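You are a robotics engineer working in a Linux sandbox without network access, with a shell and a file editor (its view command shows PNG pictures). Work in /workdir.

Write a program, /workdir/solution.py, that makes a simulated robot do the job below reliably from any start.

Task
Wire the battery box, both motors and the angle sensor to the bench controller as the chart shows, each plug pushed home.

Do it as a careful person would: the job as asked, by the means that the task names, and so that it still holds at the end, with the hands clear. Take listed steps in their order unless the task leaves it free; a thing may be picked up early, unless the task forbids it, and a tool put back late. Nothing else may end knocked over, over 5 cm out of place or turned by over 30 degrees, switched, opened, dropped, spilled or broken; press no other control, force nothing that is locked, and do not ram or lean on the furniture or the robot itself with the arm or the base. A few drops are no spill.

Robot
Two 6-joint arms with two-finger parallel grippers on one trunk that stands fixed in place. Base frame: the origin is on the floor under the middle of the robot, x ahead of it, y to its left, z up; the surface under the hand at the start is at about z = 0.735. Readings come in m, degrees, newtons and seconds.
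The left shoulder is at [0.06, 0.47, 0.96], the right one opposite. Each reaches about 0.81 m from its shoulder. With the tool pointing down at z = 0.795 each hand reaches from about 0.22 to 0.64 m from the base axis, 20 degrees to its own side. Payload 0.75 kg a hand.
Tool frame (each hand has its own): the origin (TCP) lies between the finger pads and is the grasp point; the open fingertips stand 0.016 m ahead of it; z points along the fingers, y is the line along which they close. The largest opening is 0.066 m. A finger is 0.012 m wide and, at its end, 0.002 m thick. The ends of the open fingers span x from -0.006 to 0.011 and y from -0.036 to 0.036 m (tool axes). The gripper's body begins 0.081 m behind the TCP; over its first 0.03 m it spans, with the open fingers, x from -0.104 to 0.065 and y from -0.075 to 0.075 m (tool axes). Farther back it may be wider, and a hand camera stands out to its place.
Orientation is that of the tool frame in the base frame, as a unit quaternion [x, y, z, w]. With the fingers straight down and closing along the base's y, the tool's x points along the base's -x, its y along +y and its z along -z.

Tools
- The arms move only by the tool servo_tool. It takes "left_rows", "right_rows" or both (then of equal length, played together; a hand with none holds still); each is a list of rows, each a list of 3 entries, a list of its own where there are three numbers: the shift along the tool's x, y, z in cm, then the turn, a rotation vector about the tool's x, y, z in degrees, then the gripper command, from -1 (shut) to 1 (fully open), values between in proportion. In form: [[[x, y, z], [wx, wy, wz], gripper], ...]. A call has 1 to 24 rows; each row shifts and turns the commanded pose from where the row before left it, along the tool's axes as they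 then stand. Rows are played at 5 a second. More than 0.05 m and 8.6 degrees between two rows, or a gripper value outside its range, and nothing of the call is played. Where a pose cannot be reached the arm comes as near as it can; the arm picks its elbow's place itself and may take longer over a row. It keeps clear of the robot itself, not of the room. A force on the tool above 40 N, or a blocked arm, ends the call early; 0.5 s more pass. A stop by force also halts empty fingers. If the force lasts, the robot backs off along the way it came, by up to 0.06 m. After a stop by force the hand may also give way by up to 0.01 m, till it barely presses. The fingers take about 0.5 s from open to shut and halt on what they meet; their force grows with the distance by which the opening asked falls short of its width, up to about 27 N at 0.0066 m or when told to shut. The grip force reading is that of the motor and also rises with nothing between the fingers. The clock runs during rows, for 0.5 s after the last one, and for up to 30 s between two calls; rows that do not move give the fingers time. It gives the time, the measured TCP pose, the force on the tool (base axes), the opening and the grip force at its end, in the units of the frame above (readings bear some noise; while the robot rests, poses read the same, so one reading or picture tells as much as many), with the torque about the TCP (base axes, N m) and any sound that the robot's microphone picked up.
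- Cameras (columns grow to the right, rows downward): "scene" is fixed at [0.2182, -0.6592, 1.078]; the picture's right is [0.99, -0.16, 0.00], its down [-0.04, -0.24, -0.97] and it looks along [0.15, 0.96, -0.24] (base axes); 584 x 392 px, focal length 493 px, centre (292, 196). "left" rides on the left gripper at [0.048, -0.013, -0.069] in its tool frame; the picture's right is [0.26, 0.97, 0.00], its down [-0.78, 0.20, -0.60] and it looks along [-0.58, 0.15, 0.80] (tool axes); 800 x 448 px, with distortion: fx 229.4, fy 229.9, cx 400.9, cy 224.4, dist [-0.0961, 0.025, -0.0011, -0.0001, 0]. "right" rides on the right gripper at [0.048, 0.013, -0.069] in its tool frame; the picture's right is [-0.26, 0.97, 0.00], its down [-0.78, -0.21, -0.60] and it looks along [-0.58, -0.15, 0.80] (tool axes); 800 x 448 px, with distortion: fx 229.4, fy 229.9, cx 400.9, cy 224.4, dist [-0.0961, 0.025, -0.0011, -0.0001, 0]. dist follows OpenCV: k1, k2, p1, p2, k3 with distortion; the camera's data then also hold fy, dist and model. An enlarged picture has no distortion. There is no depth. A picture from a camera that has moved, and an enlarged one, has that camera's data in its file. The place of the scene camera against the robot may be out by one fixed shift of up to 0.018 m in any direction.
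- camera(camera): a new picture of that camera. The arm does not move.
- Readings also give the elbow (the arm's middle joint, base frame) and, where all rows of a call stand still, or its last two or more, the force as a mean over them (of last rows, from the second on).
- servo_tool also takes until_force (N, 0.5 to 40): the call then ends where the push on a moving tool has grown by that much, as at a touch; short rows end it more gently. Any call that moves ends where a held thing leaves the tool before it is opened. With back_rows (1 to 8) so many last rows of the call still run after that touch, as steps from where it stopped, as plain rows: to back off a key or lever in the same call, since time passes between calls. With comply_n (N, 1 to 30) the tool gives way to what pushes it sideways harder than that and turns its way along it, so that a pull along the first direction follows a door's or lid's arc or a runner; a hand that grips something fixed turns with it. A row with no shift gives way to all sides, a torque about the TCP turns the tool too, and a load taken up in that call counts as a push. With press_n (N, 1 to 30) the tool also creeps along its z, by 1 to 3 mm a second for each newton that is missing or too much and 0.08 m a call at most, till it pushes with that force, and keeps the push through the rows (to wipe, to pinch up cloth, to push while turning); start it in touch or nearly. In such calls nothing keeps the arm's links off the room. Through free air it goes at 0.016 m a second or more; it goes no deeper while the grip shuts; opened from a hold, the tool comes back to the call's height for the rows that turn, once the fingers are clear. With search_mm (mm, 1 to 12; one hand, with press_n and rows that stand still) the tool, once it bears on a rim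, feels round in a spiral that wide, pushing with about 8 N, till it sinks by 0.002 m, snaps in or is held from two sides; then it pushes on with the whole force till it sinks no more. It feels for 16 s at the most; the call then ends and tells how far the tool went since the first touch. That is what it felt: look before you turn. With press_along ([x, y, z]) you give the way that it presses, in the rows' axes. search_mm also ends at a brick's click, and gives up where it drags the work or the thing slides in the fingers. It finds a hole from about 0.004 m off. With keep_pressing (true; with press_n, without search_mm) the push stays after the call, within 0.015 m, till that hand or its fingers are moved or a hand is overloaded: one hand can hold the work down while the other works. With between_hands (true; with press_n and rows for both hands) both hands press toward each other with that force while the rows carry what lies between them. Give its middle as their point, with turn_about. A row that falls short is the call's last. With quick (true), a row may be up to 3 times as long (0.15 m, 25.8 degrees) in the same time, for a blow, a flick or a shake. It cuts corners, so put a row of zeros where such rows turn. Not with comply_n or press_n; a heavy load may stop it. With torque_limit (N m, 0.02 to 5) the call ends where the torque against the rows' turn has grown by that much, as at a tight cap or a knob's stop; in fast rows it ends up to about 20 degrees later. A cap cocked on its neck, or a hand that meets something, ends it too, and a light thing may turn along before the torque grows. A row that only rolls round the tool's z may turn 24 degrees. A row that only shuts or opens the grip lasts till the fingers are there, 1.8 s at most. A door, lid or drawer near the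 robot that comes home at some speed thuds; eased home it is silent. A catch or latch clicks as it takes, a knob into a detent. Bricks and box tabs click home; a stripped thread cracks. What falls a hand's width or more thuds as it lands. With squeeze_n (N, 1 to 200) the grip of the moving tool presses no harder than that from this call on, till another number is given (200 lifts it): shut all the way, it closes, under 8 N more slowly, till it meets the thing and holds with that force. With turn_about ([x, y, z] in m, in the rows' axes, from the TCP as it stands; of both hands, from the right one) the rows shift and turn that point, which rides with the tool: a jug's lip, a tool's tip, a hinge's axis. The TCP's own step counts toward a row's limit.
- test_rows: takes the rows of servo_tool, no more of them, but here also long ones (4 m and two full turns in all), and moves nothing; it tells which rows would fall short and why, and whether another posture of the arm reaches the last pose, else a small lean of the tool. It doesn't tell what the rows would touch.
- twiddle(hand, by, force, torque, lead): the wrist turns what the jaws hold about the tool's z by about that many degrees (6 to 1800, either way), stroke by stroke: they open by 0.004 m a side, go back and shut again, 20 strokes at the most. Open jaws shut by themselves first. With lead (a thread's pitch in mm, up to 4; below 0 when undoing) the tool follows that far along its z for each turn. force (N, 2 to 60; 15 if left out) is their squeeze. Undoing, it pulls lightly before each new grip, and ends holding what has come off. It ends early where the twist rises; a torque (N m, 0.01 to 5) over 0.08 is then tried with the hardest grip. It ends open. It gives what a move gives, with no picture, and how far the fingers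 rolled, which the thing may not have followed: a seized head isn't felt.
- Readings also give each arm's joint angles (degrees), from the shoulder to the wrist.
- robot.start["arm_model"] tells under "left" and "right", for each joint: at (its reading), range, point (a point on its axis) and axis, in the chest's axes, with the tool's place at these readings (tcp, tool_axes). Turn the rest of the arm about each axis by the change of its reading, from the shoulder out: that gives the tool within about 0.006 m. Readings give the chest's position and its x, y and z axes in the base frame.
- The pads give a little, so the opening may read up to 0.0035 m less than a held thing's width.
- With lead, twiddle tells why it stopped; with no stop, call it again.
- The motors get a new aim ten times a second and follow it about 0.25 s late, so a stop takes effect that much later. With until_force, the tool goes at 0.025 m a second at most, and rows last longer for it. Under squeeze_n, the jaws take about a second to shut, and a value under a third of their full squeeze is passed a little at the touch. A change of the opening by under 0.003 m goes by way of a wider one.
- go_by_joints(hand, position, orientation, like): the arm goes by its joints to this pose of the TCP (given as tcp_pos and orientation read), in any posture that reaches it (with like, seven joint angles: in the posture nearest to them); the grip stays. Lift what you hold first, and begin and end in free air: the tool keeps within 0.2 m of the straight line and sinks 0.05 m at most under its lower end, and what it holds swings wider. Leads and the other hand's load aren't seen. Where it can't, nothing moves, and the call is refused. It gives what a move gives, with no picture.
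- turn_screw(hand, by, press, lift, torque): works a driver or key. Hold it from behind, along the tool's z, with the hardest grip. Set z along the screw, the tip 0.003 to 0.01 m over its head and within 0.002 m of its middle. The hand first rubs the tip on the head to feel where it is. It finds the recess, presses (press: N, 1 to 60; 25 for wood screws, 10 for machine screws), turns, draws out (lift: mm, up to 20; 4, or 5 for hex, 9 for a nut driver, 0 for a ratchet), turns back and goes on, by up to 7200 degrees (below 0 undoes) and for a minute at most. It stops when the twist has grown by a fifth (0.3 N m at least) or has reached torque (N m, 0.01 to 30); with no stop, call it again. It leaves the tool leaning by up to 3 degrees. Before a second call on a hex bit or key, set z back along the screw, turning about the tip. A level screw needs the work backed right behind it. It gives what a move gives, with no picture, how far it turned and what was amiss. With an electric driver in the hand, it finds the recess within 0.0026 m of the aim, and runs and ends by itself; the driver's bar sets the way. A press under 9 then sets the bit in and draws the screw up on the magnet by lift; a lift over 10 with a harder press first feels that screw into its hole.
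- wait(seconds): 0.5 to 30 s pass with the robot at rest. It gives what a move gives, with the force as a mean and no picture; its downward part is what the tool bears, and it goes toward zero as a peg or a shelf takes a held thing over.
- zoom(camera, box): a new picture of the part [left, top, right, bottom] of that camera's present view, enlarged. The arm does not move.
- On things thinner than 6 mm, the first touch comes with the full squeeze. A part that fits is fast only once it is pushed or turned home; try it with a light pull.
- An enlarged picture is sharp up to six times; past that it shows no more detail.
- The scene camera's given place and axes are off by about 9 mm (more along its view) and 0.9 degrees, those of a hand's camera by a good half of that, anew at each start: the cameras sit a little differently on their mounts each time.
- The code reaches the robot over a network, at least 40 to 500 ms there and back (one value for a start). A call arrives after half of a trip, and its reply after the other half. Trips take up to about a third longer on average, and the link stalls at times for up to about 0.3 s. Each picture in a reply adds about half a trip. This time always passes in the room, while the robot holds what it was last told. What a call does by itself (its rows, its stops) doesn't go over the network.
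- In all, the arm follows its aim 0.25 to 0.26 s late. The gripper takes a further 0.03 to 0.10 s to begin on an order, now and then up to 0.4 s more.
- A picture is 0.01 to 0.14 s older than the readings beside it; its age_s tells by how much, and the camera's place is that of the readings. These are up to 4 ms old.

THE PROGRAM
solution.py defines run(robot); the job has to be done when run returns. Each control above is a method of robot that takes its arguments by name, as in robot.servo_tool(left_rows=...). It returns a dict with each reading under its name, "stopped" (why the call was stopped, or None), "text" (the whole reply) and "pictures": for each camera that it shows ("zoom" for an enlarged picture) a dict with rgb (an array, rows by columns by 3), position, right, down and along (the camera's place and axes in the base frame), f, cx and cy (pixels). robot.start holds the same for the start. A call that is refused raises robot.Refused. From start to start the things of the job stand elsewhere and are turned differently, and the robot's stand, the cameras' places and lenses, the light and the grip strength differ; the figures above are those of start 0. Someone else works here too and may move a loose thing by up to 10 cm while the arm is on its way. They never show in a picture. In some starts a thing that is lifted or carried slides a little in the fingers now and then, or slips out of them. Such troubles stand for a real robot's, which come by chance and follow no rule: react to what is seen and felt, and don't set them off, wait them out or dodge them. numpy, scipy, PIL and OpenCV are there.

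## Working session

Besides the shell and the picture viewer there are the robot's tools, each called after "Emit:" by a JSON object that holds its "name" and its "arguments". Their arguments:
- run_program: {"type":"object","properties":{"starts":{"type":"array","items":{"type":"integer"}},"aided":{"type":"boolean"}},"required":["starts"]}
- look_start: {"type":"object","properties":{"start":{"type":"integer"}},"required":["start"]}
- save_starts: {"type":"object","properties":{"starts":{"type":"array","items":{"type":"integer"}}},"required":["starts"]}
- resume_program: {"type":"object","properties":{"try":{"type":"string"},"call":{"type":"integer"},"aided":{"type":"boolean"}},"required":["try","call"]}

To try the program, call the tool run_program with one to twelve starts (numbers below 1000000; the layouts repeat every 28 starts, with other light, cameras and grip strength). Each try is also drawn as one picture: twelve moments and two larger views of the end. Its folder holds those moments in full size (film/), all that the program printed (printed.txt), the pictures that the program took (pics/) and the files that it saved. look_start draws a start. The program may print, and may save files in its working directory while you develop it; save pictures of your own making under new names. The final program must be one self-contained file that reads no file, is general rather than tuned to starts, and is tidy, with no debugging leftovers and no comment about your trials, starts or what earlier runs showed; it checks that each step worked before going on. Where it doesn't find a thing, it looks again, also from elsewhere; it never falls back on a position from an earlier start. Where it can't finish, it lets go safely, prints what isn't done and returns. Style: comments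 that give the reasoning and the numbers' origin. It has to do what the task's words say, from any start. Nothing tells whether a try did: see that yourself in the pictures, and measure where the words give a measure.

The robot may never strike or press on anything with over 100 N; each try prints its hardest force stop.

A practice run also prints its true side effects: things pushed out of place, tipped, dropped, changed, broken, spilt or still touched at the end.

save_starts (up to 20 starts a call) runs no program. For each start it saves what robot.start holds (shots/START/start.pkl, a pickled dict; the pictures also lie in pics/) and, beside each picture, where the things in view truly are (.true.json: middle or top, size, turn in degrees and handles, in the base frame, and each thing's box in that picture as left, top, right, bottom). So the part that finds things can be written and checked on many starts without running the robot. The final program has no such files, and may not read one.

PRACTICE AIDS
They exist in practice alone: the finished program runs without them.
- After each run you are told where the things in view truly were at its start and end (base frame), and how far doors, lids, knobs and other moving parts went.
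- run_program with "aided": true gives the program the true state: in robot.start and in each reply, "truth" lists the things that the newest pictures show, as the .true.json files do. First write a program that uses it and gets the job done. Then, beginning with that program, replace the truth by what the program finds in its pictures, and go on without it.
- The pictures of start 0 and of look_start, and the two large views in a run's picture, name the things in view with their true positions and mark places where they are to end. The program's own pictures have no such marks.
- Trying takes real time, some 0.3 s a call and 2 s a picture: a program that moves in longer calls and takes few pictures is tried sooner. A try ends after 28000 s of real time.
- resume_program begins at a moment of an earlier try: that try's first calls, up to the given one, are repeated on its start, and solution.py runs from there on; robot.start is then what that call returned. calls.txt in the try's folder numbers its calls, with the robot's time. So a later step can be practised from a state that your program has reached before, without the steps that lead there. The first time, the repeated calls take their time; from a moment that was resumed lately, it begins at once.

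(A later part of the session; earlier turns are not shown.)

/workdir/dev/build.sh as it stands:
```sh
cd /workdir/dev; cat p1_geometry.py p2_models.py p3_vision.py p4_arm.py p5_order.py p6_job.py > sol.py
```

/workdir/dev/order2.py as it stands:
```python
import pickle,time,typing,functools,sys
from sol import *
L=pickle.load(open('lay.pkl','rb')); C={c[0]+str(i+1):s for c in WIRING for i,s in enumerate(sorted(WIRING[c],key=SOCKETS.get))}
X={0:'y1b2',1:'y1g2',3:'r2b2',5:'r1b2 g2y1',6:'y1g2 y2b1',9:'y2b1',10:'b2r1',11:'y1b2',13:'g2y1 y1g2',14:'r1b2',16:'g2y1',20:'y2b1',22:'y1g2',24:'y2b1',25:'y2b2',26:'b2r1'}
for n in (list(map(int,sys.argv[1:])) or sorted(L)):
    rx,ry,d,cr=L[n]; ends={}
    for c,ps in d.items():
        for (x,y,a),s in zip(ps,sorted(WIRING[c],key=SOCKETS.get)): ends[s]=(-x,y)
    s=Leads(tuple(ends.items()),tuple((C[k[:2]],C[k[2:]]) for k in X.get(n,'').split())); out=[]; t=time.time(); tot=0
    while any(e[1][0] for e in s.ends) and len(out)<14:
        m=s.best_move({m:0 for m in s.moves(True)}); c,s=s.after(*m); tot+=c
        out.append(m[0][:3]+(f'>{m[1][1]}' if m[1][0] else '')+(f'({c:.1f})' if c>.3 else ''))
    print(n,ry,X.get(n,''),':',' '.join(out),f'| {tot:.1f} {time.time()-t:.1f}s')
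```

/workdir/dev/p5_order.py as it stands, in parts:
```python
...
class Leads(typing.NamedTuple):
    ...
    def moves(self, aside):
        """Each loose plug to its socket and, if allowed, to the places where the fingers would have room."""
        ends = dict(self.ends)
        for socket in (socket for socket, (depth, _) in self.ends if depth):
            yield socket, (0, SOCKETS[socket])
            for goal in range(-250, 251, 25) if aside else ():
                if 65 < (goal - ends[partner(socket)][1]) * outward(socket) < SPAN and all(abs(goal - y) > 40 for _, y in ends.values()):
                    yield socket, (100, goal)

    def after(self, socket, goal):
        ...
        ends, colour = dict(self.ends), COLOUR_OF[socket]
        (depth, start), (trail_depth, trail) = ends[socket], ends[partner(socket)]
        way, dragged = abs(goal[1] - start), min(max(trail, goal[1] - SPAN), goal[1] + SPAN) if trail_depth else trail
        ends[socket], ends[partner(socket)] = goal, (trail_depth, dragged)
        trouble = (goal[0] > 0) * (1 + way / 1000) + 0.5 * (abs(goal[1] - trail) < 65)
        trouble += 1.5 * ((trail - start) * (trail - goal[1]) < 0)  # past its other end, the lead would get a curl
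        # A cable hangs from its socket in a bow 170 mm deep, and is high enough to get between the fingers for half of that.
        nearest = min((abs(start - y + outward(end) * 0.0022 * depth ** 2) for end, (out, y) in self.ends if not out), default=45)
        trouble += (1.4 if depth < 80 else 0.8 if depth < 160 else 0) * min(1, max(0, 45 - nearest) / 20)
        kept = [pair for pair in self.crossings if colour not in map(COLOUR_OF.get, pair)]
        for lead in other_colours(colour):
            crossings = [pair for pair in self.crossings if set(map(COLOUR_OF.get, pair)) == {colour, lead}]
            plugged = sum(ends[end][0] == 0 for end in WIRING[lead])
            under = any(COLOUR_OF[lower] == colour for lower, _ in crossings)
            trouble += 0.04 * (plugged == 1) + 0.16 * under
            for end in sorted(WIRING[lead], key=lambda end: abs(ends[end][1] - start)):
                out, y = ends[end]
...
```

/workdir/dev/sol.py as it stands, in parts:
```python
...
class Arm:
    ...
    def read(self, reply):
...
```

View /workdir/view/m.jpg

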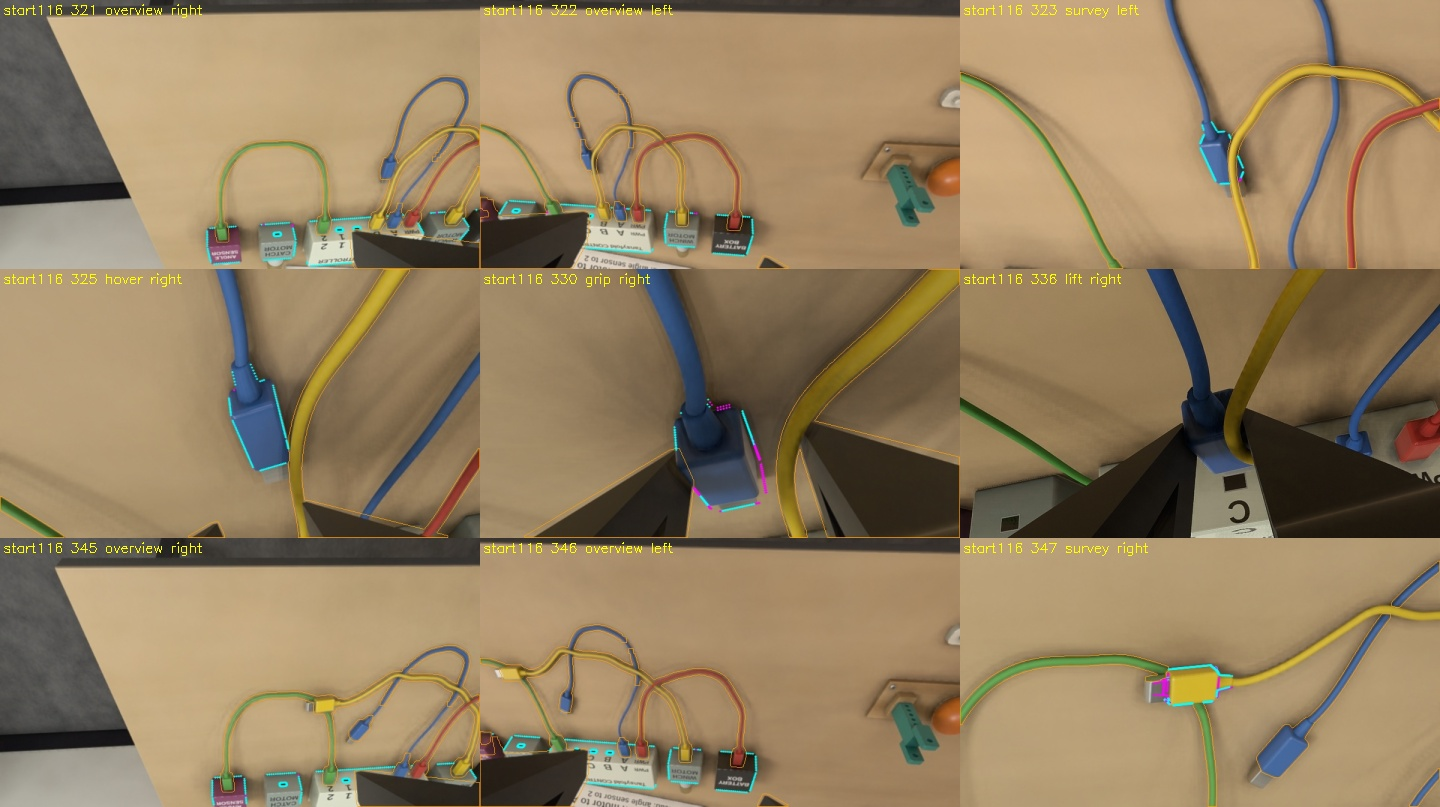

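```bash
cd /workdir/dev; python - <<'EOF'
s=open('p5_order.py').read()
s=s.replace("trouble += (1.4 if depth < 80 else 0.8 if depth < 160 else 0) * min(1, max(0, 45 - nearest) / 20)",
"trouble += 2 * min(1, max(0, 180 - depth) / 60) * min(1, max(0, 45 - nearest) / 20)")
open('p5_order.py','w').write(s)
EOF
sh build.sh; python order2.py
```

```text
0 115 y1b2 : A ang cat 2 win B(1.4) PWR bat | 1.9 1.5s
1 9 y1g2 : ang 2>-175(1.1) win cat>-25(1.3) B 2 cat A PWR bat | 3.0 4.7s
2 10  : win cat>-25(1.3) B 2 ang cat A PWR bat | 1.6 0.7s
3 67 r2b2 : PWR bat cat A>-50(1.3) win A B(0.4) ang 2(0.4) | 2.6 1.3s
4 17  : win B 2 ang cat(1.6) A PWR bat | 1.8 0.9s
5 12 r1b2 g2y1 : PWR bat win(0.4) cat>-25(1.3) B ang 2 cat A(1.5) | 3.7 3.2s
6 18 y1g2 y2b1 : PWR bat ang 2>-200(1.1) cat A>-100(1.2) win(0.8) A B 2 | 3.4 2.7s
7 21  : win cat>-25(1.3) B 2 ang cat A PWR bat | 1.6 0.6s
8 15  : win B ang 2 cat(1.3) A PWR bat | 1.6 0.8s
9 16 y2b1 : cat win>0(1.2) A>-50(1.1) win A B(0.4) PWR bat ang 2(1.8) | 4.9 7.5s
10 65 b2r1 : win cat>-25(1.4) B ang 2 cat(0.7) A(0.3) PWR bat | 2.8 2.6s
11 65 y1b2 : cat win A B PWR bat 2 ang | 0.4 0.1s
12 69  : win cat>-25(1.3) B 2 ang cat A PWR bat | 1.6 0.8s
13 71 g2y1 y1g2 : 2 ang win cat>-25(1.3) B(2.0) cat A PWR bat | 3.9 5.6s
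14 70 r1b2 : cat(0.4) A>-100(1.2) PWR bat win(0.6) A B 2 ang | 2.6 1.9s
15 71  : cat A>-100(1.2) win(0.6) A B PWR bat 2 ang | 2.0 1.0s
16 10 g2y1 : win(0.4) cat>-25(1.3) B ang 2 cat A(0.8) PWR bat | 2.7 2.5s
17 4  : win B 2 ang cat(0.8) A(0.9) bat PWR(0.4) | 2.1 0.9s
18 6  : 2 ang A>200(1.1) win cat B A PWR bat | 1.3 0.4s
19 15  : cat A>-50(1.1) win A B PWR bat 2 ang | 1.5 0.6s
20 8 y2b1 : 2 ang cat(0.4) A win(0.9) B PWR bat | 1.5 0.4s
22 -38 y1g2 : ang win cat>-25(1.3) B 2 cat A PWR bat | 1.7 0.6s
23 -81  : win cat>-25(1.3) B 2 ang cat A bat PWR(0.3) | 2.0 1.0s
24 -91 y2b1 : 2 ang cat(0.4) A win B PWR bat | 0.7 0.1s
25 19 y2b2 : PWR bat cat A>-50(1.1) win A B(0.8) 2 ang | 2.1 0.8s
26 -91 b2r1 : win cat>-25(1.4) B ang 2 cat(0.3) A PWR bat | 1.9 0.6s
27 17  : win(0.4) cat>-25(1.2) B ang 2 cat A PWR bat | 2.0 0.6s
```

```bash
cd /workdir/dev; sed -i 's/all(abs(goal - y) > 40 for _, y in ends.values())/all(abs(goal - y) > 32 for _, y in ends.values())/' p5_order.py; sh build.sh; python order2.py | awk -F'|' '{print $1 "|" $2}' | cut -c1-110
```

```text
0 115 y1b2 : A ang cat 2 win B(1.4) PWR bat | 1.9 1.5s
1 9 y1g2 : ang 2>-175(1.1) win cat>-25(1.3) B 2 cat A PWR bat | 3.0 5.5s
2 10  : win cat>-25(1.3) B 2 ang cat A PWR bat | 1.6 1.1s
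3 67 r2b2 : PWR bat cat A>-50(1.3) win A B(0.4) ang 2(0.4) | 2.6 2.0s
4 17  : win cat>-25(1.2) B 2 ang cat A PWR bat | 1.6 1.0s
5 12 r1b2 g2y1 : cat>-25(1.1) A PWR bat win(0.4) B ang 2 cat | 2.2 0.9s
6 18 y1g2 y2b1 : PWR bat ang 2>-200(1.1) cat A>-100(1.2) win(0.8) A B 2 | 3.4 4.2s
7 21  : win cat>-25(1.3) B 2 ang cat A PWR bat | 1.6 1.0s
8 15  : win B ang 2 cat(1.3) A PWR bat | 1.6 1.2s
9 16 y2b1 : cat A>-100(1.2) win(0.6) A B(0.4) PWR bat ang 2(1.8) | 4.1 13.1s
10 65 b2r1 : win cat>-25(1.4) B ang 2 cat(0.7) A(0.3) PWR bat | 2.8 3.8s
11 65 y1b2 : cat win A B PWR bat 2 ang | 0.4 0.1s
12 69  : win cat>-25(1.3) B 2 ang cat A PWR bat | 1.6 1.6s
13 71 g2y1 y1g2 : 2>-75(1.3) win(0.4) cat>-25(1.3) B ang 2 cat A PWR bat | 3.3 7.9s
14 70 r1b2 : cat(0.4) A>-100(1.2) PWR bat win(0.6) A B 2 ang | 2.6 3.7s
15 71  : cat A>-100(1.2) win(0.6) A B PWR bat 2 ang | 2.0 2.1s
16 10 g2y1 : win(0.4) cat>-25(1.3) B ang 2 cat A(0.8) PWR bat | 2.7 3.7s
17 4  : cat>-25(1.0) bat A PWR win B cat 2 ang | 1.4 1.0s
18 6  : 2 ang A>200(1.1) win cat B A PWR bat | 1.3 0.6s
19 15  : cat A>-50(1.1) win A B PWR bat 2 ang | 1.5 0.8s
20 8 y2b1 : 2 ang cat(0.4) A win(0.9) B PWR bat | 1.5 0.5s
22 -38 y1g2 : ang win cat>-25(1.3) B 2 cat A PWR bat | 1.7 1.6s
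23 -81  : win cat>-25(1.3) B 2 ang cat A bat PWR(0.3) | 2.0 1.8s
24 -91 y2b1 : 2 ang cat(0.4) A win B PWR bat | 0.7 0.1s
25 19 y2b2 : PWR bat cat A>-50(1.1) win A B(0.8) 2 ang | 2.1 1.0s
26 -91 b2r1 : win cat>-25(1.4) B ang 2 cat(0.3) A PWR bat | 1.9 1.4s
27 17  : win(0.4) cat>-25(1.2) B ang 2 cat A PWR bat | 2.0 1.5s
```

```bash
cd /workdir/dev; cat build.sh; cat p1_geometry.py p2_models.py
```

```text
cd /workdir/dev; cat p1_geometry.py p2_models.py p3_vision.py p4_arm.py p5_order.py p6_job.py > sol.py
"""Wire the battery box, both motors and the angle sensor to the bench controller.

The arms are soft and their readings are some millimetres and degrees out, while a socket leaves
half a millimetre of play. So all fine work goes by the hand cameras: outline models of the fingers,
a plug and the row of devices are fitted to the pictures, in the frame of the tool.
"""
import copy
import dataclasses
import functools
import heapq
import itertools
import typing

import cv2
import numpy as np
from scipy.ndimage import gaussian_filter1d
from scipy.optimize import least_squares
from scipy.spatial.transform import Rotation

MM = 0.001
DEG = np.pi / 180
TABLE = 0.735

# The four lines of the wiring chart: a lead's colour and the two sockets that it joins.
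WIRING = {'red': ('battery box', 'PWR'), 'yellow': ('winch motor', 'B'),
          'blue': ('catch motor', 'A'), 'green': ('angle sensor', '2')}
COLOUR_OF = {socket: colour for colour, sockets in WIRING.items() for socket in sockets}

IDENTITY = np.eye(4)


class Trouble(Exception):
    """A step did not work; the text says what was seen or felt."""


# ---------------------------------------------------------------- poses (4 x 4 matrices)

def pose(R=None, p=(0, 0, 0)):
    T = np.eye(4)
    if R is not None:
        T[:3, :3] = R
    T[:3, 3] = p
    return T


def rot(vector):
    return cv2.Rodrigues(np.asarray(vector, float))[0]


def rotvec(R):
    return Rotation.from_matrix(R).as_rotvec()


def shift(x=0, y=0, z=0):
    return pose(p=(x, y, z))


def nudge(x):
    """The pose of a small shift x[:3] and turn x[3:]."""
    return pose(rot(x[3:]), x[:3])


def inv(T):
    return pose(T[:3, :3].T, -T[:3, :3].T @ T[:3, 3])


def gap(A, B):
    """Shift and turn that lead from pose A to pose B, in the axes that both are given in."""
    return np.r_[B[:3, 3] - A[:3, 3], rotvec(B[:3, :3] @ A[:3, :3].T)]


def apply(T, points):
    return np.asarray(points) @ T[:3, :3].T + T[:3, 3]


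def unit(v):
    return v / (np.linalg.norm(v, axis=-1, keepdims=True) + 1e-12)


def spread(mm, degrees):
    """Standard deviations of a pose's three shifts and three turns."""
    return np.r_[np.ones(3) * mm * MM, np.ones(3) * degrees * DEG]


def corners(T, half):
    return apply(T, np.array([(a, b, c) for a in (-1, 1) for b in (-1, 1) for c in (-1, 1)]) * half)


def flat(p, heading):
    """A level pose at p whose x axis has that heading."""
    return pose(rot([0, 0, heading]), p)


def heading_of(T):
    return np.arctan2(T[1, 0], T[0, 0])


def leaning(tilt):
    """Tool axes with the fingers down, closing along y, and their tips swung forward by tilt."""
    return rot([0, -tilt, 0]) @ np.diag([-1.0, 1.0, -1.0])


# ---------------------------------------------------------------- shapes, as measured in enlarged pictures

# An outline is an array with one row for each edge point: place (3), tangent (3), outward normal (3), kind.
# Kinds: any change of colour; the same, but the face is seen so flat that its sheen hides its colour; dark inside.
STEP, SHEEN, DARK = range(3)

# The devices are screwed down in one row. Its frame: origin on the table under the middle of the
# controller's front, x into the devices, y to the left. Each device: middle y, width, depth, height (mm).
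DEVICES = [(271, 75, 65, 50), (170.2, 65.3, 50, 50), (0, 215.2, 70, 58), (-170.2, 65.3, 50, 50), (-270.7, 60, 50, 50)]
SOCKETS = {'battery box': 271, 'winch motor': 170.2, 'PWR': 85, 'A': 51, 'B': 17, 'C': -17, '1': -51, '2': -85,
           'catch motor': -170.2, 'angle sensor': -270.7}
ROUND = ('battery box', 'PWR')  # 6.4 mm across; the others are 13 x 9 mm

# A plug's frame: origin in the middle of its body, x toward its nose.
BODY = np.array([14, 8, 7]) * MM  # half sizes
NOSE = {'red': 10 * MM, 'yellow': 13 * MM, 'blue': 13 * MM, 'green': 13 * MM}

# Middle hue, half width of the hue range, least and most saturation. Purple is the angle sensor's housing.
HUES = {'red': (5, 13, 0.48, 1), 'yellow': (48, 13, 0.57, 1), 'green': (100, 30, 0.33, 1), 'blue': (220, 16, 0.33, 1),
        'purple': (335, 22, 0.33, 1), 'wood': (34, 13, 0.17, 0.55)}

# Sections through a finger (mm): distance from its tip, tool x of the side that faces the camera, thickness.
FINGER = [(0, 6, 1.5), (40, 14.5, 20.3), (53, 19.5, 22), (64, 26.5, 24.5), (71, 24.5, 27), (80, 20, 33)]


def segment(a, b, outward, kind, spacing):
    a, b = np.asarray(a, float), np.asarray(b, float)
    n = max(1, round(np.linalg.norm(b - a) / spacing))
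    points = a + (b - a) * ((np.arange(n) + 0.5) / n)[:, None]
    return np.c_[points, np.tile(np.r_[unit(b - a), outward, kind], (n, 1))]


def box_outline(lo, hi, radius, eye, spacing):
    """The silhouette of a box with rounded edges as seen from eye."""
    parts = []
    for k in range(3):
        ij = [(k + 1) % 3, (k + 2) % 3]
        for sign in np.array([(-1, -1), (-1, 1), (1, -1), (1, 1)]):
            corner = np.where(sign > 0, hi[ij], lo[ij])
            if ((eye[ij] - corner) * sign > 0).sum() != 1:
                continue
            # One of this edge's two faces is seen: the line of sight grazes its rounding.
            axis = corner - sign * radius
            sight = eye[ij] - axis
            sine, sight = radius / np.hypot(*sight), unit(sight)
            across = np.array([-sight[1], sight[0]])
            normal = sight * sine + across * np.sign(across @ sign) * np.sqrt(1 - sine ** 2)
            a, b, outward = np.zeros((3, 3))
            a[ij] = b[ij] = axis + radius * normal
            outward[ij] = normal
            a[k], b[k] = lo[k] + radius + MM / 2, hi[k] - radius - MM / 2
            cosine = ((eye[ij] - corner) * sign).max() / np.linalg.norm(eye - (a + b) / 2)
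            parts.append(segment(a, b, outward, SHEEN if cosine < 0.45 else STEP, spacing))
    return np.vstack(parts)


def socket_pose(name):
    return shift(0, SOCKETS[name] * MM, 30 * MM)


def seat_pose(name):
    """The pose of a plug that is home: its body lies against the device's front."""
    return socket_pose(name) @ shift(-BODY[0])


def socket_outline(name, spacing):
    middle = socket_pose(name)[:3, 3] - [0.2 * MM, 0, 0]
    if name in ROUND:
        angle = np.arange(0, 2 * np.pi, spacing / (4.8 * MM))
        outward = np.c_[0 * angle, np.cos(angle), np.sin(angle)]
        return np.c_[middle + 3.2 * MM * outward, np.cross([1, 0, 0], outward), outward, 0 * angle + DARK]
    y, z = np.eye(3)[1:] * MM
    return np.vstack([segment(middle + s * a - b, middle + s * a + b, unit(s * a), DARK, spacing)
                      for s in (-1, 1) for a, b in ((6.5 * y, 3.7 * z), (4.5 * z, 5.7 * y))])


def row_outline(eye, chief=None):
    """The devices' fronts and tops and their sockets; the chief socket gets three times the points."""
    boxes = np.vstack([box_outline(np.array([0, y - w / 2, 0]) * MM, np.array([d, y + w / 2, h]) * MM, 3.5 * MM, eye, 4 * MM)
                       for y, w, d, h in DEVICES])
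    boxes = boxes[(boxes[:, 0] < 5 * MM) | (boxes[:, 2] > 45 * MM)]
    return np.vstack([boxes] + [socket_outline(name, (0.5 if name == chief else 1.5) * MM) for name in SOCKETS])


def plug_outline(eye):
    """A plug's body, and the cone behind it that takes up the cable."""
    x0, x1, r0, r1 = np.array([-23.5, -15, 2.95, 4.07]) * MM
    sight = unit(eye[1:])
    sine = np.clip((r0 + (r1 - r0) / (x1 - x0) * (eye[0] - x0)) / np.hypot(*eye[1:]), -0.99, 0.99)
    normals = [sight * sine + s * np.array([-sight[1], sight[0]]) * np.sqrt(1 - sine ** 2) for s in (-1, 1)]
    cone = np.vstack([segment(np.r_[x0, r0 * n], np.r_[x1, r1 * n], np.r_[0, n], STEP, MM) for n in normals])
    body = box_outline(-BODY, BODY, 1.7 * MM, eye, 0.7 * MM)
    # Where the line of sight meets both of them there is no rim.
    axis = np.outer(np.arange(-30, -14, 3) * MM, [1, 0, 0])
    past_cone = np.linalg.norm(np.cross(unit(body[:, None, :3] - eye), axis - eye), axis=2).min(1) > r1
    enter, leave = np.sort([(side * BODY - eye) / (cone[:, :3] - eye) for side in (-1, 1)], axis=0)
    return np.vstack([body[past_cone], cone[enter.max(1) > leave.min(1)]])


def finger_corner(side, width, up, near, outer):
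    """A corner, in the tool's frame, of the finger's section that lies up (mm) from its tip."""
    ups, near_x, thickness = np.transpose(FINGER)
    x = np.interp(up, ups, near_x) if near else -4.1 - 0.34 * up
    y = 0.1 + (np.interp(up, ups, thickness) if outer else 0.09 * up)
    return np.array([x * MM, side * (width / 2 + y * MM), (16 - up) * MM])


def finger_section(side, width, up):
    return [finger_corner(side, width, up, near, outer) for near in (0, 1) for outer in (0, 1)]


@functools.cache
def finger_points(width):
    return np.array([point for side in (-1, 1) for up in range(0, 70, 4) for point in finger_section(side, width, up)])


def finger_outline(width):
    parts = []
    for side in (-1, 1):
        edges = [((1, 1, 1), (22, 1, 1), [1, side, 0], 2), ((1, 0, 0), (30, 0, 0), [-1, -side, 0], 2.5),
                 ((0, 0, 0), (0, 1, 0), [0, -side, 1], 1.2), ((0, 1, 0), (0, 1, 1), [1, 0, 1], 1)]
        parts += [segment(finger_corner(side, width, *a), finger_corner(side, width, *b), outward, DARK, spacing * MM)
                  for a, b, outward, spacing in edges]
    return np.vstack(parts)
```

Emit:
{"name": "run_program", "arguments": {"starts": [135,136,138,139,144,145,148,149,153,157,140,156], "aided": true}}

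```text
start 135: the program ran to its end; ended at 572 s after 394 calls; force stops 0; side effects: none; picture: runs/034_start135/film.png
truly, at the start (base frame, m): red lead middle [0.382, 0.174, 0.738]; red plug middle [0.483, 0.227, 0.742], turned -89.0 degrees; red plug middle [0.485, 0.123, 0.742], turned -89.0 degrees; yellow lead middle [0.305, -0.147, 0.738]; yellow plug middle [0.418, -0.12, 0.742], turned -103.0 degrees; yellow plug middle [0.394, -0.221, 0.742], turned -103.0 degrees; blue lead middle [0.332, 0.052, 0.738]; blue plug middle [0.426, -0.016, 0.742], turned -99.0 degrees; blue plug middle [0.443, 0.087, 0.742], turned -99.0 degrees; green lead middle [0.253, -0.297, 0.737]; green plug middle [0.339, -0.374, 0.742], turned -105.0 degrees; green plug middle [0.367, -0.274, 0.742], turned -105.0 degrees; fork post middle [0.404, 0.405, 0.8], turned -90.0 degrees
truly, at the end (base frame, m): red lead middle [0.424, 0.093, 0.75]; red plug middle [0.52, 0.185, 0.766], turned -90.0 degrees; red plug middle [0.519, 0.0, 0.765], turned -89.0 degrees; yellow lead middle [0.421, 0.005, 0.749]; yellow plug middle [0.521, 0.085, 0.765], turned -89.0 degrees; yellow plug middle [0.521, -0.068, 0.765], turned -90.0 degrees; blue lead middle [0.43, -0.145, 0.751]; blue plug middle [0.521, -0.255, 0.765], turned -90.0 degrees; blue plug middle [0.521, -0.034, 0.766], turned -91.0 degrees; green lead middle [0.424, -0.262, 0.749]; green plug middle [0.521, -0.355, 0.766], turned -90.0 degrees; green plug middle [0.521, -0.17, 0.765], turned -91.0 degrees; fork post middle [0.404, 0.405, 0.8], turned -90.0 degrees
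All eight plugs are home.

start 136: the program ran to its end; ended at 606 s after 422 calls; force stops 0; side effects: none; picture: runs/034_start136/film.png
truly, at the start (base frame, m): red lead middle [0.246, 0.197, 0.738]; red plug middle [0.358, 0.173, 0.742], turned -129.0 degrees; red plug middle [0.293, 0.093, 0.742], turned -129.0 degrees; yellow lead middle [0.328, -0.101, 0.738]; yellow plug middle [0.393, -0.006, 0.742], turned -63.0 degrees; yellow plug middle [0.444, -0.097, 0.742], turned -61.0 degrees; blue lead middle [0.302, 0.002, 0.739]; blue plug middle [0.406, -0.052, 0.742], turned -92.0 degrees; blue plug middle [0.406, 0.052, 0.742], turned -90.0 degrees; green lead middle [0.297, -0.349, 0.738]; green plug middle [0.403, -0.398, 0.742], turned -88.0 degrees; green plug middle [0.4, -0.294, 0.742], turned -88.0 degrees; wiring chart middle [0.75, -0.152, 0.868], turned -89.0 degrees; fork post middle [0.354, 0.405, 0.8], turned -90.0 degrees
truly, at the end (base frame, m): red lead middle [0.374, 0.093, 0.75]; red plug middle [0.469, 0.185, 0.765], turned -90.0 degrees; red plug middle [0.47, 0.0, 0.765], turned -90.0 degrees; yellow lead middle [0.372, 0.005, 0.748]; yellow plug middle [0.471, 0.085, 0.765], turned -90.0 degrees; yellow plug middle [0.471, -0.068, 0.765], turned -89.0 degrees; blue lead middle [0.379, -0.144, 0.752]; blue plug middle [0.471, -0.255, 0.765], turned -91.0 degrees; blue plug middle [0.471, -0.034, 0.765], turned -90.0 degrees; green lead middle [0.374, -0.263, 0.748]; green plug middle [0.471, -0.355, 0.765], turned -90.0 degrees; green plug middle [0.471, -0.17, 0.765], turned -90.0 degrees; fork post middle [0.354, 0.405, 0.8], turned -90.0 degrees; throwing ball middle [0.354, 0.477, 0.769],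 turned 90.0 degrees; boom extension middle [0.266, 0.487, 0.744], turned -92.0 degrees
All eight plugs are home.

start 138: the program ran to its end; ended at 668 s after 437 calls; force stops 0; side effects: none; picture: runs/034_start138/film.png
truly, at the start (base frame, m): red lead middle [0.247, 0.128, 0.739]; red plug middle [0.313, 0.223, 0.742], turned -61.0 degrees; red plug middle [0.359, 0.133, 0.742], turned -60.0 degrees; yellow lead middle [0.323, -0.169, 0.738]; yellow plug middle [0.415, -0.098, 0.742], turned -79.0 degrees; yellow plug middle [0.435, -0.2, 0.742], turned -79.0 degrees; blue lead middle [0.296, 0.026, 0.738]; blue plug middle [0.399, -0.026, 0.742], turned -89.0 degrees; blue plug middle [0.401, 0.078, 0.742], turned -91.0 degrees; green lead middle [0.308, -0.307, 0.738]; green plug middle [0.398, -0.38, 0.742], turned -102.0 degrees; green plug middle [0.421, -0.279, 0.742], turned -102.0 degrees; fork post middle [0.354, 0.405, 0.8], turned -90.0 degrees; wiring chart middle [0.711, -0.074, 0.868], turned -91.0 degrees
truly, at the end (base frame, m): red lead middle [0.373, 0.092, 0.751]; red plug middle [0.47, 0.185, 0.766], turned -90.0 degrees; red plug middle [0.469, 0.0, 0.765], turned -90.0 degrees; yellow lead middle [0.371, 0.008, 0.749]; yellow plug middle [0.471, 0.085, 0.765], turned -90.0 degrees; yellow plug middle [0.471, -0.068, 0.765], turned -90.0 degrees; blue lead middle [0.38, -0.146, 0.749]; blue plug middle [0.471, -0.255, 0.765], turned -91.0 degrees; blue plug middle [0.471, -0.034, 0.764], turned -90.0 degrees; green lead middle [0.374, -0.264, 0.748]; green plug middle [0.471, -0.355, 0.765], turned -90.0 degrees; green plug middle [0.471, -0.17, 0.765], turned -90.0 degrees; fork post middle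 [0.354, 0.405, 0.8], turned -90.0 degrees; throwing ball middle [0.354, 0.477, 0.769], turned 90.0 degrees; boom extension middle [0.267, 0.487, 0.744], turned -92.0 degrees
All eight plugs are home.

start 139: the program ran to its end; ended at 549 s after 364 calls; force stops 0; side effects: none; picture: runs/034_start139/film.png
truly, at the start (base frame, m): red lead middle [0.241, 0.307, 0.738]; red plug middle [0.356, 0.302, 0.742], turned -119.0 degrees; red plug middle [0.305, 0.211, 0.742], turned -119.0 degrees; yellow lead middle [0.25, -0.108, 0.739]; yellow plug middle [0.342, -0.036, 0.742], turned -78.0 degrees; yellow plug middle [0.362, -0.138, 0.742], turned -79.0 degrees; blue lead middle [0.262, 0.125, 0.738]; blue plug middle [0.34, 0.039, 0.742], turned -111.0 degrees; blue plug middle [0.377, 0.136, 0.742], turned -111.0 degrees; green lead middle [0.262, -0.141, 0.738]; green plug middle [0.362, -0.181, 0.742], turned -82.0 degrees; green plug middle [0.368, -0.076, 0.742], turned -80.0 degrees; wiring chart middle [0.643, 0.113, 0.868], turned -88.0 degrees
truly, at the end (base frame, m): red lead middle [0.324, 0.192, 0.75]; red plug middle [0.42, 0.285, 0.765], turned -90.0 degrees; red plug middle [0.42, 0.1, 0.765], turned -90.0 degrees; yellow lead middle [0.321, 0.108, 0.748]; yellow plug middle [0.421, 0.185, 0.765], turned -90.0 degrees; yellow plug middle [0.421, 0.032, 0.765], turned -90.0 degrees; blue lead middle [0.33, -0.045, 0.75]; blue plug middle [0.421, -0.155, 0.765], turned -90.0 degrees; blue plug middle [0.421, 0.066, 0.765], turned -90.0 degrees; green lead middle [0.324, -0.163, 0.748]; green plug middle [0.421, -0.255, 0.765], turned -90.0 degrees; green plug middle [0.421, -0.07, 0.765], turned -90.0 degrees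; fork post middle [0.304, 0.505, 0.8], turned -90.0 degrees
All eight plugs are home.

start 144: the program ran to its end; ended at 714 s after 435 calls; force stops 0; side effects: none; picture: runs/034_start144/film.png
truly, at the start (base frame, m): red lead middle [0.384, 0.321, 0.738]; red plug middle [0.494, 0.356, 0.742], turned -100.0 degrees; red plug middle [0.476, 0.253, 0.742], turned -100.0 degrees; yellow lead middle [0.326, -0.067, 0.738]; yellow plug middle [0.435, -0.025, 0.742], turned -96.0 degrees; yellow plug middle [0.425, -0.129, 0.742], turned -96.0 degrees; blue lead middle [0.344, 0.111, 0.738]; blue plug middle [0.427, 0.03, 0.742], turned -108.0 degrees; blue plug middle [0.459, 0.129, 0.742], turned -108.0 degrees; green lead middle [0.377, -0.304, 0.738]; green plug middle [0.492, -0.322, 0.742], turned -72.0 degrees; green plug middle [0.46, -0.223, 0.742], turned -72.0 degrees; fork post middle [0.404, 0.505, 0.8], turned -90.0 degrees; throwing ball middle [0.404, 0.577, 0.769], turned 90.0 degrees
truly, at the end (base frame, m): red lead middle [0.424, 0.193, 0.75]; red plug middle [0.52, 0.285, 0.765], turned -90.0 degrees; red plug middle [0.519, 0.1, 0.765], turned -90.0 degrees; yellow lead middle [0.421, 0.106, 0.749]; yellow plug middle [0.521, 0.185, 0.765], turned -90.0 degrees; yellow plug middle [0.521, 0.032, 0.765], turned -90.0 degrees; blue lead middle [0.429, -0.046, 0.75]; blue plug middle [0.521, -0.155, 0.765], turned -90.0 degrees; blue plug middle [0.521, 0.066, 0.765], turned -91.0 degrees; green lead middle [0.424, -0.163, 0.747]; green plug middle [0.521, -0.255, 0.764], turned -90.0 degrees; green plug middle [0.521, -0.07, 0.765], turned -90.0 degrees; fork post middle [0.404, 0.505, 0.8], turned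 -90.0 degrees
Trying again: the blue plug has slid too far in the fingers.
All eight plugs are home.

start 145: the program ran to its end; ended at 679 s after 397 calls; force stops 0; side effects: none; picture: runs/034_start145/film.png
truly, at the start (base frame, m): red lead middle [0.298, 0.149, 0.738]; red plug middle [0.395, 0.208, 0.742], turned -86.0 degrees; red plug middle [0.405, 0.104, 0.742], turned -86.0 degrees; yellow lead middle [0.294, -0.129, 0.739]; yellow plug middle [0.377, -0.048, 0.742], turned -71.0 degrees; yellow plug middle [0.409, -0.147, 0.742], turned -73.0 degrees; blue lead middle [0.258, 0.112, 0.739]; blue plug middle [0.361, 0.057, 0.742], turned -91.0 degrees; blue plug middle [0.363, 0.161, 0.742], turned -91.0 degrees; green lead middle [0.303, -0.158, 0.738]; green plug middle [0.4, -0.203, 0.742], turned -83.0 degrees; green plug middle [0.414, -0.097, 0.742], turned -83.0 degrees
truly, at the end (base frame, m): red lead middle [0.374, 0.193, 0.75]; red plug middle [0.469, 0.285, 0.766], turned -90.0 degrees; red plug middle [0.469, 0.1, 0.766], turned -90.0 degrees; yellow lead middle [0.371, 0.107, 0.75]; yellow plug middle [0.471, 0.185, 0.765], turned -90.0 degrees; yellow plug middle [0.471, 0.032, 0.765], turned -91.0 degrees; blue lead middle [0.38, -0.044, 0.75]; blue plug middle [0.471, -0.155, 0.765], turned -89.0 degrees; blue plug middle [0.471, 0.066, 0.765], turned -90.0 degrees; green lead middle [0.374, -0.163, 0.747]; green plug middle [0.471, -0.255, 0.765], turned -90.0 degrees; green plug middle [0.471, -0.07, 0.765], turned -89.0 degrees; fork post middle [0.354, 0.505, 0.8], turned -90.0 degrees
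All eight plugs are home.

start 148: the program ran to its end; ended at 617 s after 403 calls; force stops 0; side effects: none; picture: runs/034_start148/film.png
truly, at the start (base frame, m): red lead middle [0.356, 0.291, 0.738]; red plug middle [0.47, 0.284, 0.742], turned -120.0 degrees; red plug middle [0.418, 0.194, 0.742], turned -120.0 degrees; yellow lead middle [0.372, -0.102, 0.738]; yellow plug middle [0.474, -0.046, 0.742], turned -88.0 degrees; yellow plug middle [0.478, -0.15, 0.742], turned -88.0 degrees; blue lead middle [0.328, 0.062, 0.738]; blue plug middle [0.436, 0.019, 0.742], turned -85.0 degrees; blue plug middle [0.427, 0.123, 0.742], turned -85.0 degrees; green lead middle [0.381, -0.24, 0.738]; green plug middle [0.487, -0.287, 0.742], turned -87.0 degrees; green plug middle [0.482, -0.183, 0.742], turned -88.0 degrees; fork post middle [0.404, 0.505, 0.8], turned -90.0 degrees; throwing ball middle [0.404, 0.577, 0.769], turned 90.0 degrees; boom extension middle [0.317, 0.587, 0.744], turned -92.0 degrees
truly, at the end (base frame, m): red lead middle [0.424, 0.192, 0.751]; red plug middle [0.519, 0.285, 0.766], turned -90.0 degrees; red plug middle [0.52, 0.1, 0.765], turned -90.0 degrees; yellow lead middle [0.421, 0.108, 0.749]; yellow plug middle [0.521, 0.185, 0.765], turned -90.0 degrees; yellow plug middle [0.521, 0.032, 0.765], turned -90.0 degrees; blue lead middle [0.429, -0.044, 0.75]; blue plug middle [0.521, -0.155, 0.765], turned -91.0 degrees; blue plug middle [0.521, 0.066, 0.766], turned -90.0 degrees; green lead middle [0.424, -0.163, 0.748]; green plug middle [0.521, -0.255, 0.765], turned -89.0 degrees; green plug middle [0.521, -0.07, 0.765], turned -91.0 degrees; fork post middle [0.404, 0.505, 0.8], turned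 -90.0 degrees
All eight plugs are home.

start 149: the program ran to its end; ended at 688 s after 398 calls; force stops 0; side effects: none; picture: runs/034_start149/film.png
truly, at the start (base frame, m): red lead middle [0.33, 0.32, 0.738]; red plug middle [0.438, 0.359, 0.742], turned -97.0 degrees; red plug middle [0.425, 0.256, 0.742], turned -97.0 degrees; yellow lead middle [0.284, -0.036, 0.738]; yellow plug middle [0.4, -0.036, 0.742], turned -117.0 degrees; yellow plug middle [0.354, -0.129, 0.742], turned -117.0 degrees; blue lead middle [0.26, 0.049, 0.739]; blue plug middle [0.373, 0.022, 0.742], turned -76.0 degrees; blue plug middle [0.35, 0.124, 0.742], turned -77.0 degrees; green lead middle [0.314, -0.184, 0.738]; green plug middle [0.389, -0.272, 0.742], turned -114.0 degrees; green plug middle [0.432, -0.177, 0.742], turned -114.0 degrees
truly, at the end (base frame, m): red lead middle [0.374, 0.193, 0.751]; red plug middle [0.47, 0.285, 0.765], turned -90.0 degrees; red plug middle [0.47, 0.1, 0.765], turned -90.0 degrees; yellow lead middle [0.371, 0.111, 0.749]; yellow plug middle [0.471, 0.185, 0.765], turned -90.0 degrees; yellow plug middle [0.471, 0.033, 0.765], turned -91.0 degrees; blue lead middle [0.379, -0.043, 0.75]; blue plug middle [0.471, -0.154, 0.765], turned -93.0 degrees; blue plug middle [0.471, 0.066, 0.766], turned -88.0 degrees; green lead middle [0.374, -0.166, 0.749]; green plug middle [0.471, -0.255, 0.765], turned -90.0 degrees; green plug middle [0.471, -0.07, 0.766], turned -90.0 degrees; fork post middle [0.354, 0.505, 0.8], turned -90.0 degrees
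All eight plugs are home.

start 153: the program ran to its end; ended at 639 s after 450 calls; force stops 0; side effects: none; picture: runs/034_start153/film.png
truly, at the start (base frame, m): red lead middle [0.306, 0.373, 0.738]; red plug middle [0.409, 0.423, 0.742], turned -91.0 degrees; red plug middle [0.407, 0.319, 0.742], turned -91.0 degrees; yellow lead middle [0.295, -0.064, 0.739]; yellow plug middle [0.367, 0.028, 0.742], turned -65.0 degrees; yellow plug middle [0.41, -0.067, 0.742], turned -65.0 degrees; blue lead middle [0.315, 0.143, 0.738]; blue plug middle [0.426, 0.109, 0.742], turned -81.0 degrees; blue plug middle [0.409, 0.211, 0.742], turned -81.0 degrees; green lead middle [0.257, -0.122, 0.738]; green plug middle [0.322, -0.216, 0.742], turned -119.0 degrees; green plug middle [0.375, -0.127, 0.742], turned -116.0 degrees; fork post middle [0.354, 0.555, 0.8], turned -90.0 degrees; wiring chart middle [0.732, 0.148, 0.868], turned -97.0 degrees
truly, at the end (base frame, m): red lead middle [0.374, 0.243, 0.75]; red plug middle [0.469, 0.336, 0.765], turned -91.0 degrees; red plug middle [0.469, 0.15, 0.765], turned -90.0 degrees; yellow lead middle [0.371, 0.158, 0.749]; yellow plug middle [0.471, 0.235, 0.765], turned -89.0 degrees; yellow plug middle [0.471, 0.082, 0.765], turned -90.0 degrees; blue lead middle [0.38, 0.005, 0.751]; blue plug middle [0.471, -0.105, 0.765], turned -90.0 degrees; blue plug middle [0.471, 0.116, 0.765], turned -89.0 degrees; green lead middle [0.374, -0.112, 0.748]; green plug middle [0.471, -0.205, 0.765], turned -90.0 degrees; green plug middle [0.471, -0.02, 0.765], turned -91.0 degrees
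All eight plugs are home.

start 157: the program ran to its end; ended at 666 s after 435 calls; force stops 0; side effects: none; picture: runs/034_start157/film.png
truly, at the start (base frame, m): red lead middle [0.295, 0.23, 0.738]; red plug middle [0.379, 0.308, 0.742], turned -74.0 degrees; red plug middle [0.408, 0.208, 0.742], turned -74.0 degrees; yellow lead middle [0.306, -0.144, 0.738]; yellow plug middle [0.376, -0.051, 0.742], turned -64.0 degrees; yellow plug middle [0.422, -0.145, 0.742], turned -64.0 degrees; blue lead middle [0.258, 0.034, 0.738]; blue plug middle [0.373, 0.023, 0.742], turned -69.0 degrees; blue plug middle [0.336, 0.12, 0.742], turned -69.0 degrees; green lead middle [0.296, -0.271, 0.738]; green plug middle [0.407, -0.306, 0.742], turned -81.0 degrees; green plug middle [0.39, -0.203, 0.742], turned -81.0 degrees
truly, at the end (base frame, m): red lead middle [0.374, 0.193, 0.749]; red plug middle [0.469, 0.285, 0.765], turned -90.0 degrees; red plug middle [0.469, 0.1, 0.765], turned -91.0 degrees; yellow lead middle [0.371, 0.11, 0.749]; yellow plug middle [0.471, 0.185, 0.765], turned -90.0 degrees; yellow plug middle [0.471, 0.032, 0.766], turned -90.0 degrees; blue lead middle [0.379, -0.044, 0.75]; blue plug middle [0.471, -0.155, 0.765], turned -91.0 degrees; blue plug middle [0.471, 0.066, 0.765], turned -89.0 degrees; green lead middle [0.374, -0.163, 0.749]; green plug middle [0.471, -0.255, 0.765], turned -89.0 degrees; green plug middle [0.471, -0.07, 0.765], turned -90.0 degrees; fork post middle [0.354, 0.505, 0.8], turned -90.0 degrees
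All eight plugs are home.

start 140: the program ran to its end; ended at 559 s after 376 calls; force stops 0; side effects: none; picture: runs/034_start140/film.png
truly, at the start (base frame, m): red lead middle [0.343, 0.463, 0.738]; red plug middle [0.456, 0.483, 0.742], turned -107.0 degrees; red plug middle [0.425, 0.384, 0.742], turned -107.0 degrees; yellow lead middle [0.251, 0.174, 0.738]; yellow plug middle [0.362, 0.208, 0.742], turned -99.0 degrees; yellow plug middle [0.345, 0.106, 0.742], turned -99.0 degrees; blue lead middle [0.328, 0.069, 0.742]; blue plug middle [0.44, 0.021, 0.742], turned -82.0 degrees; blue plug middle [0.425, 0.124, 0.742], turned -82.0 degrees; green lead middle [0.239, -0.086, 0.738]; green plug middle [0.355, -0.089, 0.742], turned -65.0 degrees; green plug middle [0.311, 0.005, 0.742], turned -65.0 degrees; fork post middle [0.354, 0.605, 0.8], turned -90.0 degrees; throwing ball middle [0.354, 0.677, 0.769], turned 90.0 degrees; wiring chart middle [0.733, 0.064, 0.868], turned -89.0 degrees; boom extension middle [0.267, 0.687, 0.744], turned -92.0 degrees
truly, at the end (base frame, m): red lead middle [0.374, 0.292, 0.75]; red plug middle [0.469, 0.385, 0.764], turned -91.0 degrees; red plug middle [0.469, 0.2, 0.765], turned -90.0 degrees; yellow lead middle [0.371, 0.21, 0.748]; yellow plug middle [0.471, 0.285, 0.765], turned -90.0 degrees; yellow plug middle [0.471, 0.132, 0.765], turned -89.0 degrees; blue lead middle [0.378, 0.062, 0.751]; blue plug middle [0.471, -0.054, 0.765], turned -92.0 degrees; blue plug middle [0.471, 0.165, 0.766], turned -88.0 degrees; green lead middle [0.374, -0.063, 0.75]; green plug middle [0.471, -0.155, 0.765], turned -90.0 degrees; green plug middle [0.471, 0.03, 0.766], turned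 -90.0 degrees
All eight plugs are home.

start 156: the program ran to its end; ended at 753 s after 541 calls; force stops 0; side effects: none; picture: runs/034_start156/film.png
truly, at the start (base frame, m): red lead middle [0.305, 0.287, 0.738]; red plug middle [0.41, 0.333, 0.742], turned -94.0 degrees; red plug middle [0.403, 0.229, 0.742], turned -94.0 degrees; yellow lead middle [0.306, -0.108, 0.739]; yellow plug middle [0.395, -0.034, 0.742], turned -77.0 degrees; yellow plug middle [0.419, -0.134, 0.742], turned -77.0 degrees; blue lead middle [0.257, 0.104, 0.738]; blue plug middle [0.364, 0.058, 0.742], turned -87.0 degrees; blue plug middle [0.358, 0.162, 0.742], turned -87.0 degrees; green lead middle [0.323, -0.114, 0.738]; green plug middle [0.405, -0.193, 0.742], turned -104.0 degrees; green plug middle [0.443, -0.083, 0.742], turned -100.0 degrees; wiring chart middle [0.703, 0.023, 0.868], turned -91.0 degrees
truly, at the end (base frame, m): red lead middle [0.373, 0.192, 0.751]; red plug middle [0.47, 0.285, 0.765], turned -90.0 degrees; red plug middle [0.469, 0.1, 0.765], turned -91.0 degrees; yellow lead middle [0.371, 0.109, 0.749]; yellow plug middle [0.471, 0.185, 0.765], turned -89.0 degrees; yellow plug middle [0.471, 0.032, 0.765], turned -90.0 degrees; blue lead middle [0.379, -0.044, 0.752]; blue plug middle [0.471, -0.155, 0.765], turned -91.0 degrees; blue plug middle [0.471, 0.066, 0.765], turned -90.0 degrees; green lead middle [0.374, -0.163, 0.748]; green plug middle [0.471, -0.255, 0.765], turned -89.0 degrees; green plug middle [0.471, -0.07, 0.766], turned -91.0 degrees; fork post middle [0.354, 0.505, 0.8], turned -90.0 degrees
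Trying again: the red plug does not go into socket battery box.
All eight plugs are home.
```

```bash
cd /workdir/dev; python summ.py '034_*'
```

```text
034_135  win_ win cat>-25_ 2 ang B cat PWR bat A | 394
034_136  2 ang cat bat A win_ B win PWR |++ 422
034_138  ang win_ cat>-25_ B 2 win cat A PWR bat |+ 437
034_139  win cat>-25_ B ang 2 cat A PWR bat | 364
034_140  ang cat A 2 win PWR bat B | 376
034_144  win B>50_ 2 ang cat_ B cat A?_ PWR bat A |+ 435
034_145  cat>-25_ bat A PWR win_ win B ang 2 cat | 397
034_148  ang win_ win B 2 bat cat A PWR |+ 403
034_149  cat A>-100_ win A ang PWR bat 2 B |+ 398
034_153  2>-100_ win B>100_ ang 2 cat_ B cat A PWR bat | 450
034_156  win_ cat A>-50_ win A B PWR bat?_ bat ang 2 |++ 541
034_157  cat bat PWR A>-100_ win_ win A_ A B 2 ang | 435
rounds,tugs,relays,pops,troubles,repush,calls [118, 0, 22, 0, 2, 8, 5052]
```

```bash
cd /workdir/dev; mkdir -p old34; cp p*_*.py sol.py old34/; cp sol.py banked34.py; f(){ n=$(grep -n "TROUBLE in insert" ../runs/$1/log.txt | head -1 | cut -d: -f1); s=$(head -$n ../runs/$1/log.txt | grep -n "width" | tail -1 | cut -d: -f1); sed -n "${s},${n}p" ../runs/$1/log.txt | grep -v "press 0.0\|doubt" | cut -c1-110; }; f 034_start156; echo; f 034_start144
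```

```text
[285]   width 0.0149 held off [0.1 0.  0.4 0.  0.2 0. ] F [-0.1 -0.2  2.2]
[287] insert left battery box
[290]   sight/plug: 85/91 change [ 0.9  0.2 -0.4  0.1 -4.6 -0.3]
[290]   sight/row: 82/84 change [-8.1  0.6  3.1 -0.3  3.8  0.2]
[290]   row [494  10 735]@-1 [ 1.3  0.8 -0.8 -3.3 -2.8  1.3]
[293]   sight/plug: 90/91 change [ 0.3  0.1 -0.4 -0.1 -0.7  0.1]
[293]   sight/row: 76/80 change [ 0.2  1.4  0.8 -0.1  1.6 -0.3]
[298]      press 2.0 [-5.2 -0.9 -0.2  0.3  0.7 -0. ] F [-17.4   2.1   8.7]
[299]      press 4.0 [-8.  -0.8 -0.9  0.6  1.2 -0.1] F [-24.2   5.3  10.5]
[300]      press 5.0 [-8.9 -1.  -0.9  0.7  1.4 -0.1] F [-26.2   5.3  12.6]
[303]   sight/plug: 88/91 change [ 0.   0.  -0.1 -0.  -0.6  0.1]
[303]   sight/row: 72/74 change [ 0.1 -0.   0.  -0.1  0.4 -0. ]
[308]      press 2.0 [-2.8 -0.1 -0.2  0.   0.6  0. ] F [-11.7   4.1   3.8]
[309]      press 4.0 [-5.3 -0.2 -0.   0.3  1.1 -0.3] F [-19.1   4.2   8.7]
[310]      press 5.0 [-6.2 -0.8  0.2  0.4  1.3  0.2] F [-22.6   4.   10.4]
[313]   sight/plug: 90/92 change [-0.   0.   0.  -0.1 -0.   0.1]
[313]   sight/row: 73/73 change [-1.3 -0.1  0.8  0.1  0.5 -0.3]
[318]      press 2.0 [-2.3  0.2  0.9  0.   0.4 -0. ] F [-12.2   3.4   4. ]
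[319]      press 4.0 [-3.3 -0.   1.   0.4  0.6 -0.1] F [-18.1   4.2   9. ]
[320]      press 5.0 [-3.8 -0.2  1.2  0.4  0.7  0. ] F [-14.8   1.7   8.5]
[323]   sight/plug: 89/91 change [-0.  -0.   0.1 -0.  -0.1 -0. ]
[323]   sight/row: 71/71 change [-0.7  0.5  0.7 -0.1  0.1 -0.1]
[328]      press 2.0 [-6.5 -0.1 -2.6  0.5  1.2 -0.2] F [-16.3   3.6   5.2]
[329]      press 4.0 [-9.3 -0.2 -4.4  0.8  1.4 -0.3] F [-21.8   4.6   6.3]
[330]      press 5.0 [-10.1  -0.4  -4.9   1.    1.7  -0.5] F [-24.4   4.5   6.5]
[333]   sight/plug: 89/91 change [ 0.1  0.  -0.1  0.  -0.2  0. ]
[333]   sight/row: 67/72 change [ 0.4 -0.3  0.3  0.4 -0.2 -0.5]
[338]      press 2.0 [-3.4  0.3  0.1  0.4  0.5 -0.1] F [-12.4   2.6   4.7]
[339]      press 4.0 [-6.   0.   0.3  0.6  0.8 -0.2] F [-20.1   4.6  10.9]
[340]      press 5.0 [-6.8 -0.1  0.6  0.8  1.2 -0.3] F [-23.1   3.5  11. ]
[343]   sight/plug: 90/92 change [-0.1 -0.   0.1 -0.   0.  -0. ]
[343]   sight/row: 69/69 change [ 0.1 -0.1  0.6  0.2 -0.6 -0.1]
[348]      press 2.0 [-3.2  0.2  0.5  0.3  0.5 -0.6] F [-10.8   3.    4.8]
[349]      press 4.0 [-5.7 -0.2  0.8  0.5  1.  -0.4] F [-17.8   2.8   7.7]
[350]      press 5.0 [-6.5 -0.2  1.1  0.6  1.5 -0.5] F [-17.5   1.9   9.1]
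[353]   sight/plug: 90/91 change [-0.  -0.   0.  -0.   0.1  0. ]
[353]   sight/row: 73/73 change [-0.9  0.4  0.  -0.7  0.7  0.8]
[358]      press 2.0 [-2.3 -0.4  0.9  0.2  0.3 -0.3] F [-9.5  2.   5.4]
[359]      press 4.0 [-3.9 -0.3  1.1  0.2  0.4 -0.5] F [-13.5   1.5   7.1]
[360]      press 5.0 [-3.8 -0.5  1.   0.4  0.6 -0.3] F [-16.6   2.5   7.1]
[361] TROUBLE in insert the red plug does not go into socket battery box

[266]   width 0.0149 held off [-0.5  0.   3.1  0.   0.2  0. ] F [ 5.6 -6.3  0.1]
[268] insert left A
[271]   sight/plug: 69/93 change [  0.1   0.2  -1.6   0.4 -13.1   1.6]
[271]   sight/row: 90/91 change [ 4.1 -0.1  1.5 -0.  -0.8  0. ]
[271]   row [536  17 735]@0 [ 1.4  1.1 -1.5 -3.6  1.9  1.5]
[273]   sight/plug: 77/93 change [ 0.   0.1 -0.7  0.3 -6.4 -0.1]
[273]   sight/row: 86/86 change [ 1.6 -0.2  0.4 -0.1  0.   0.1]
[274]   sight/row: 123/124 change [ 1.9 -0.1  0.   0.2  0.1  0.2]
[274] TROUBLE in insert the blue plug has slid too far in the fingers
```

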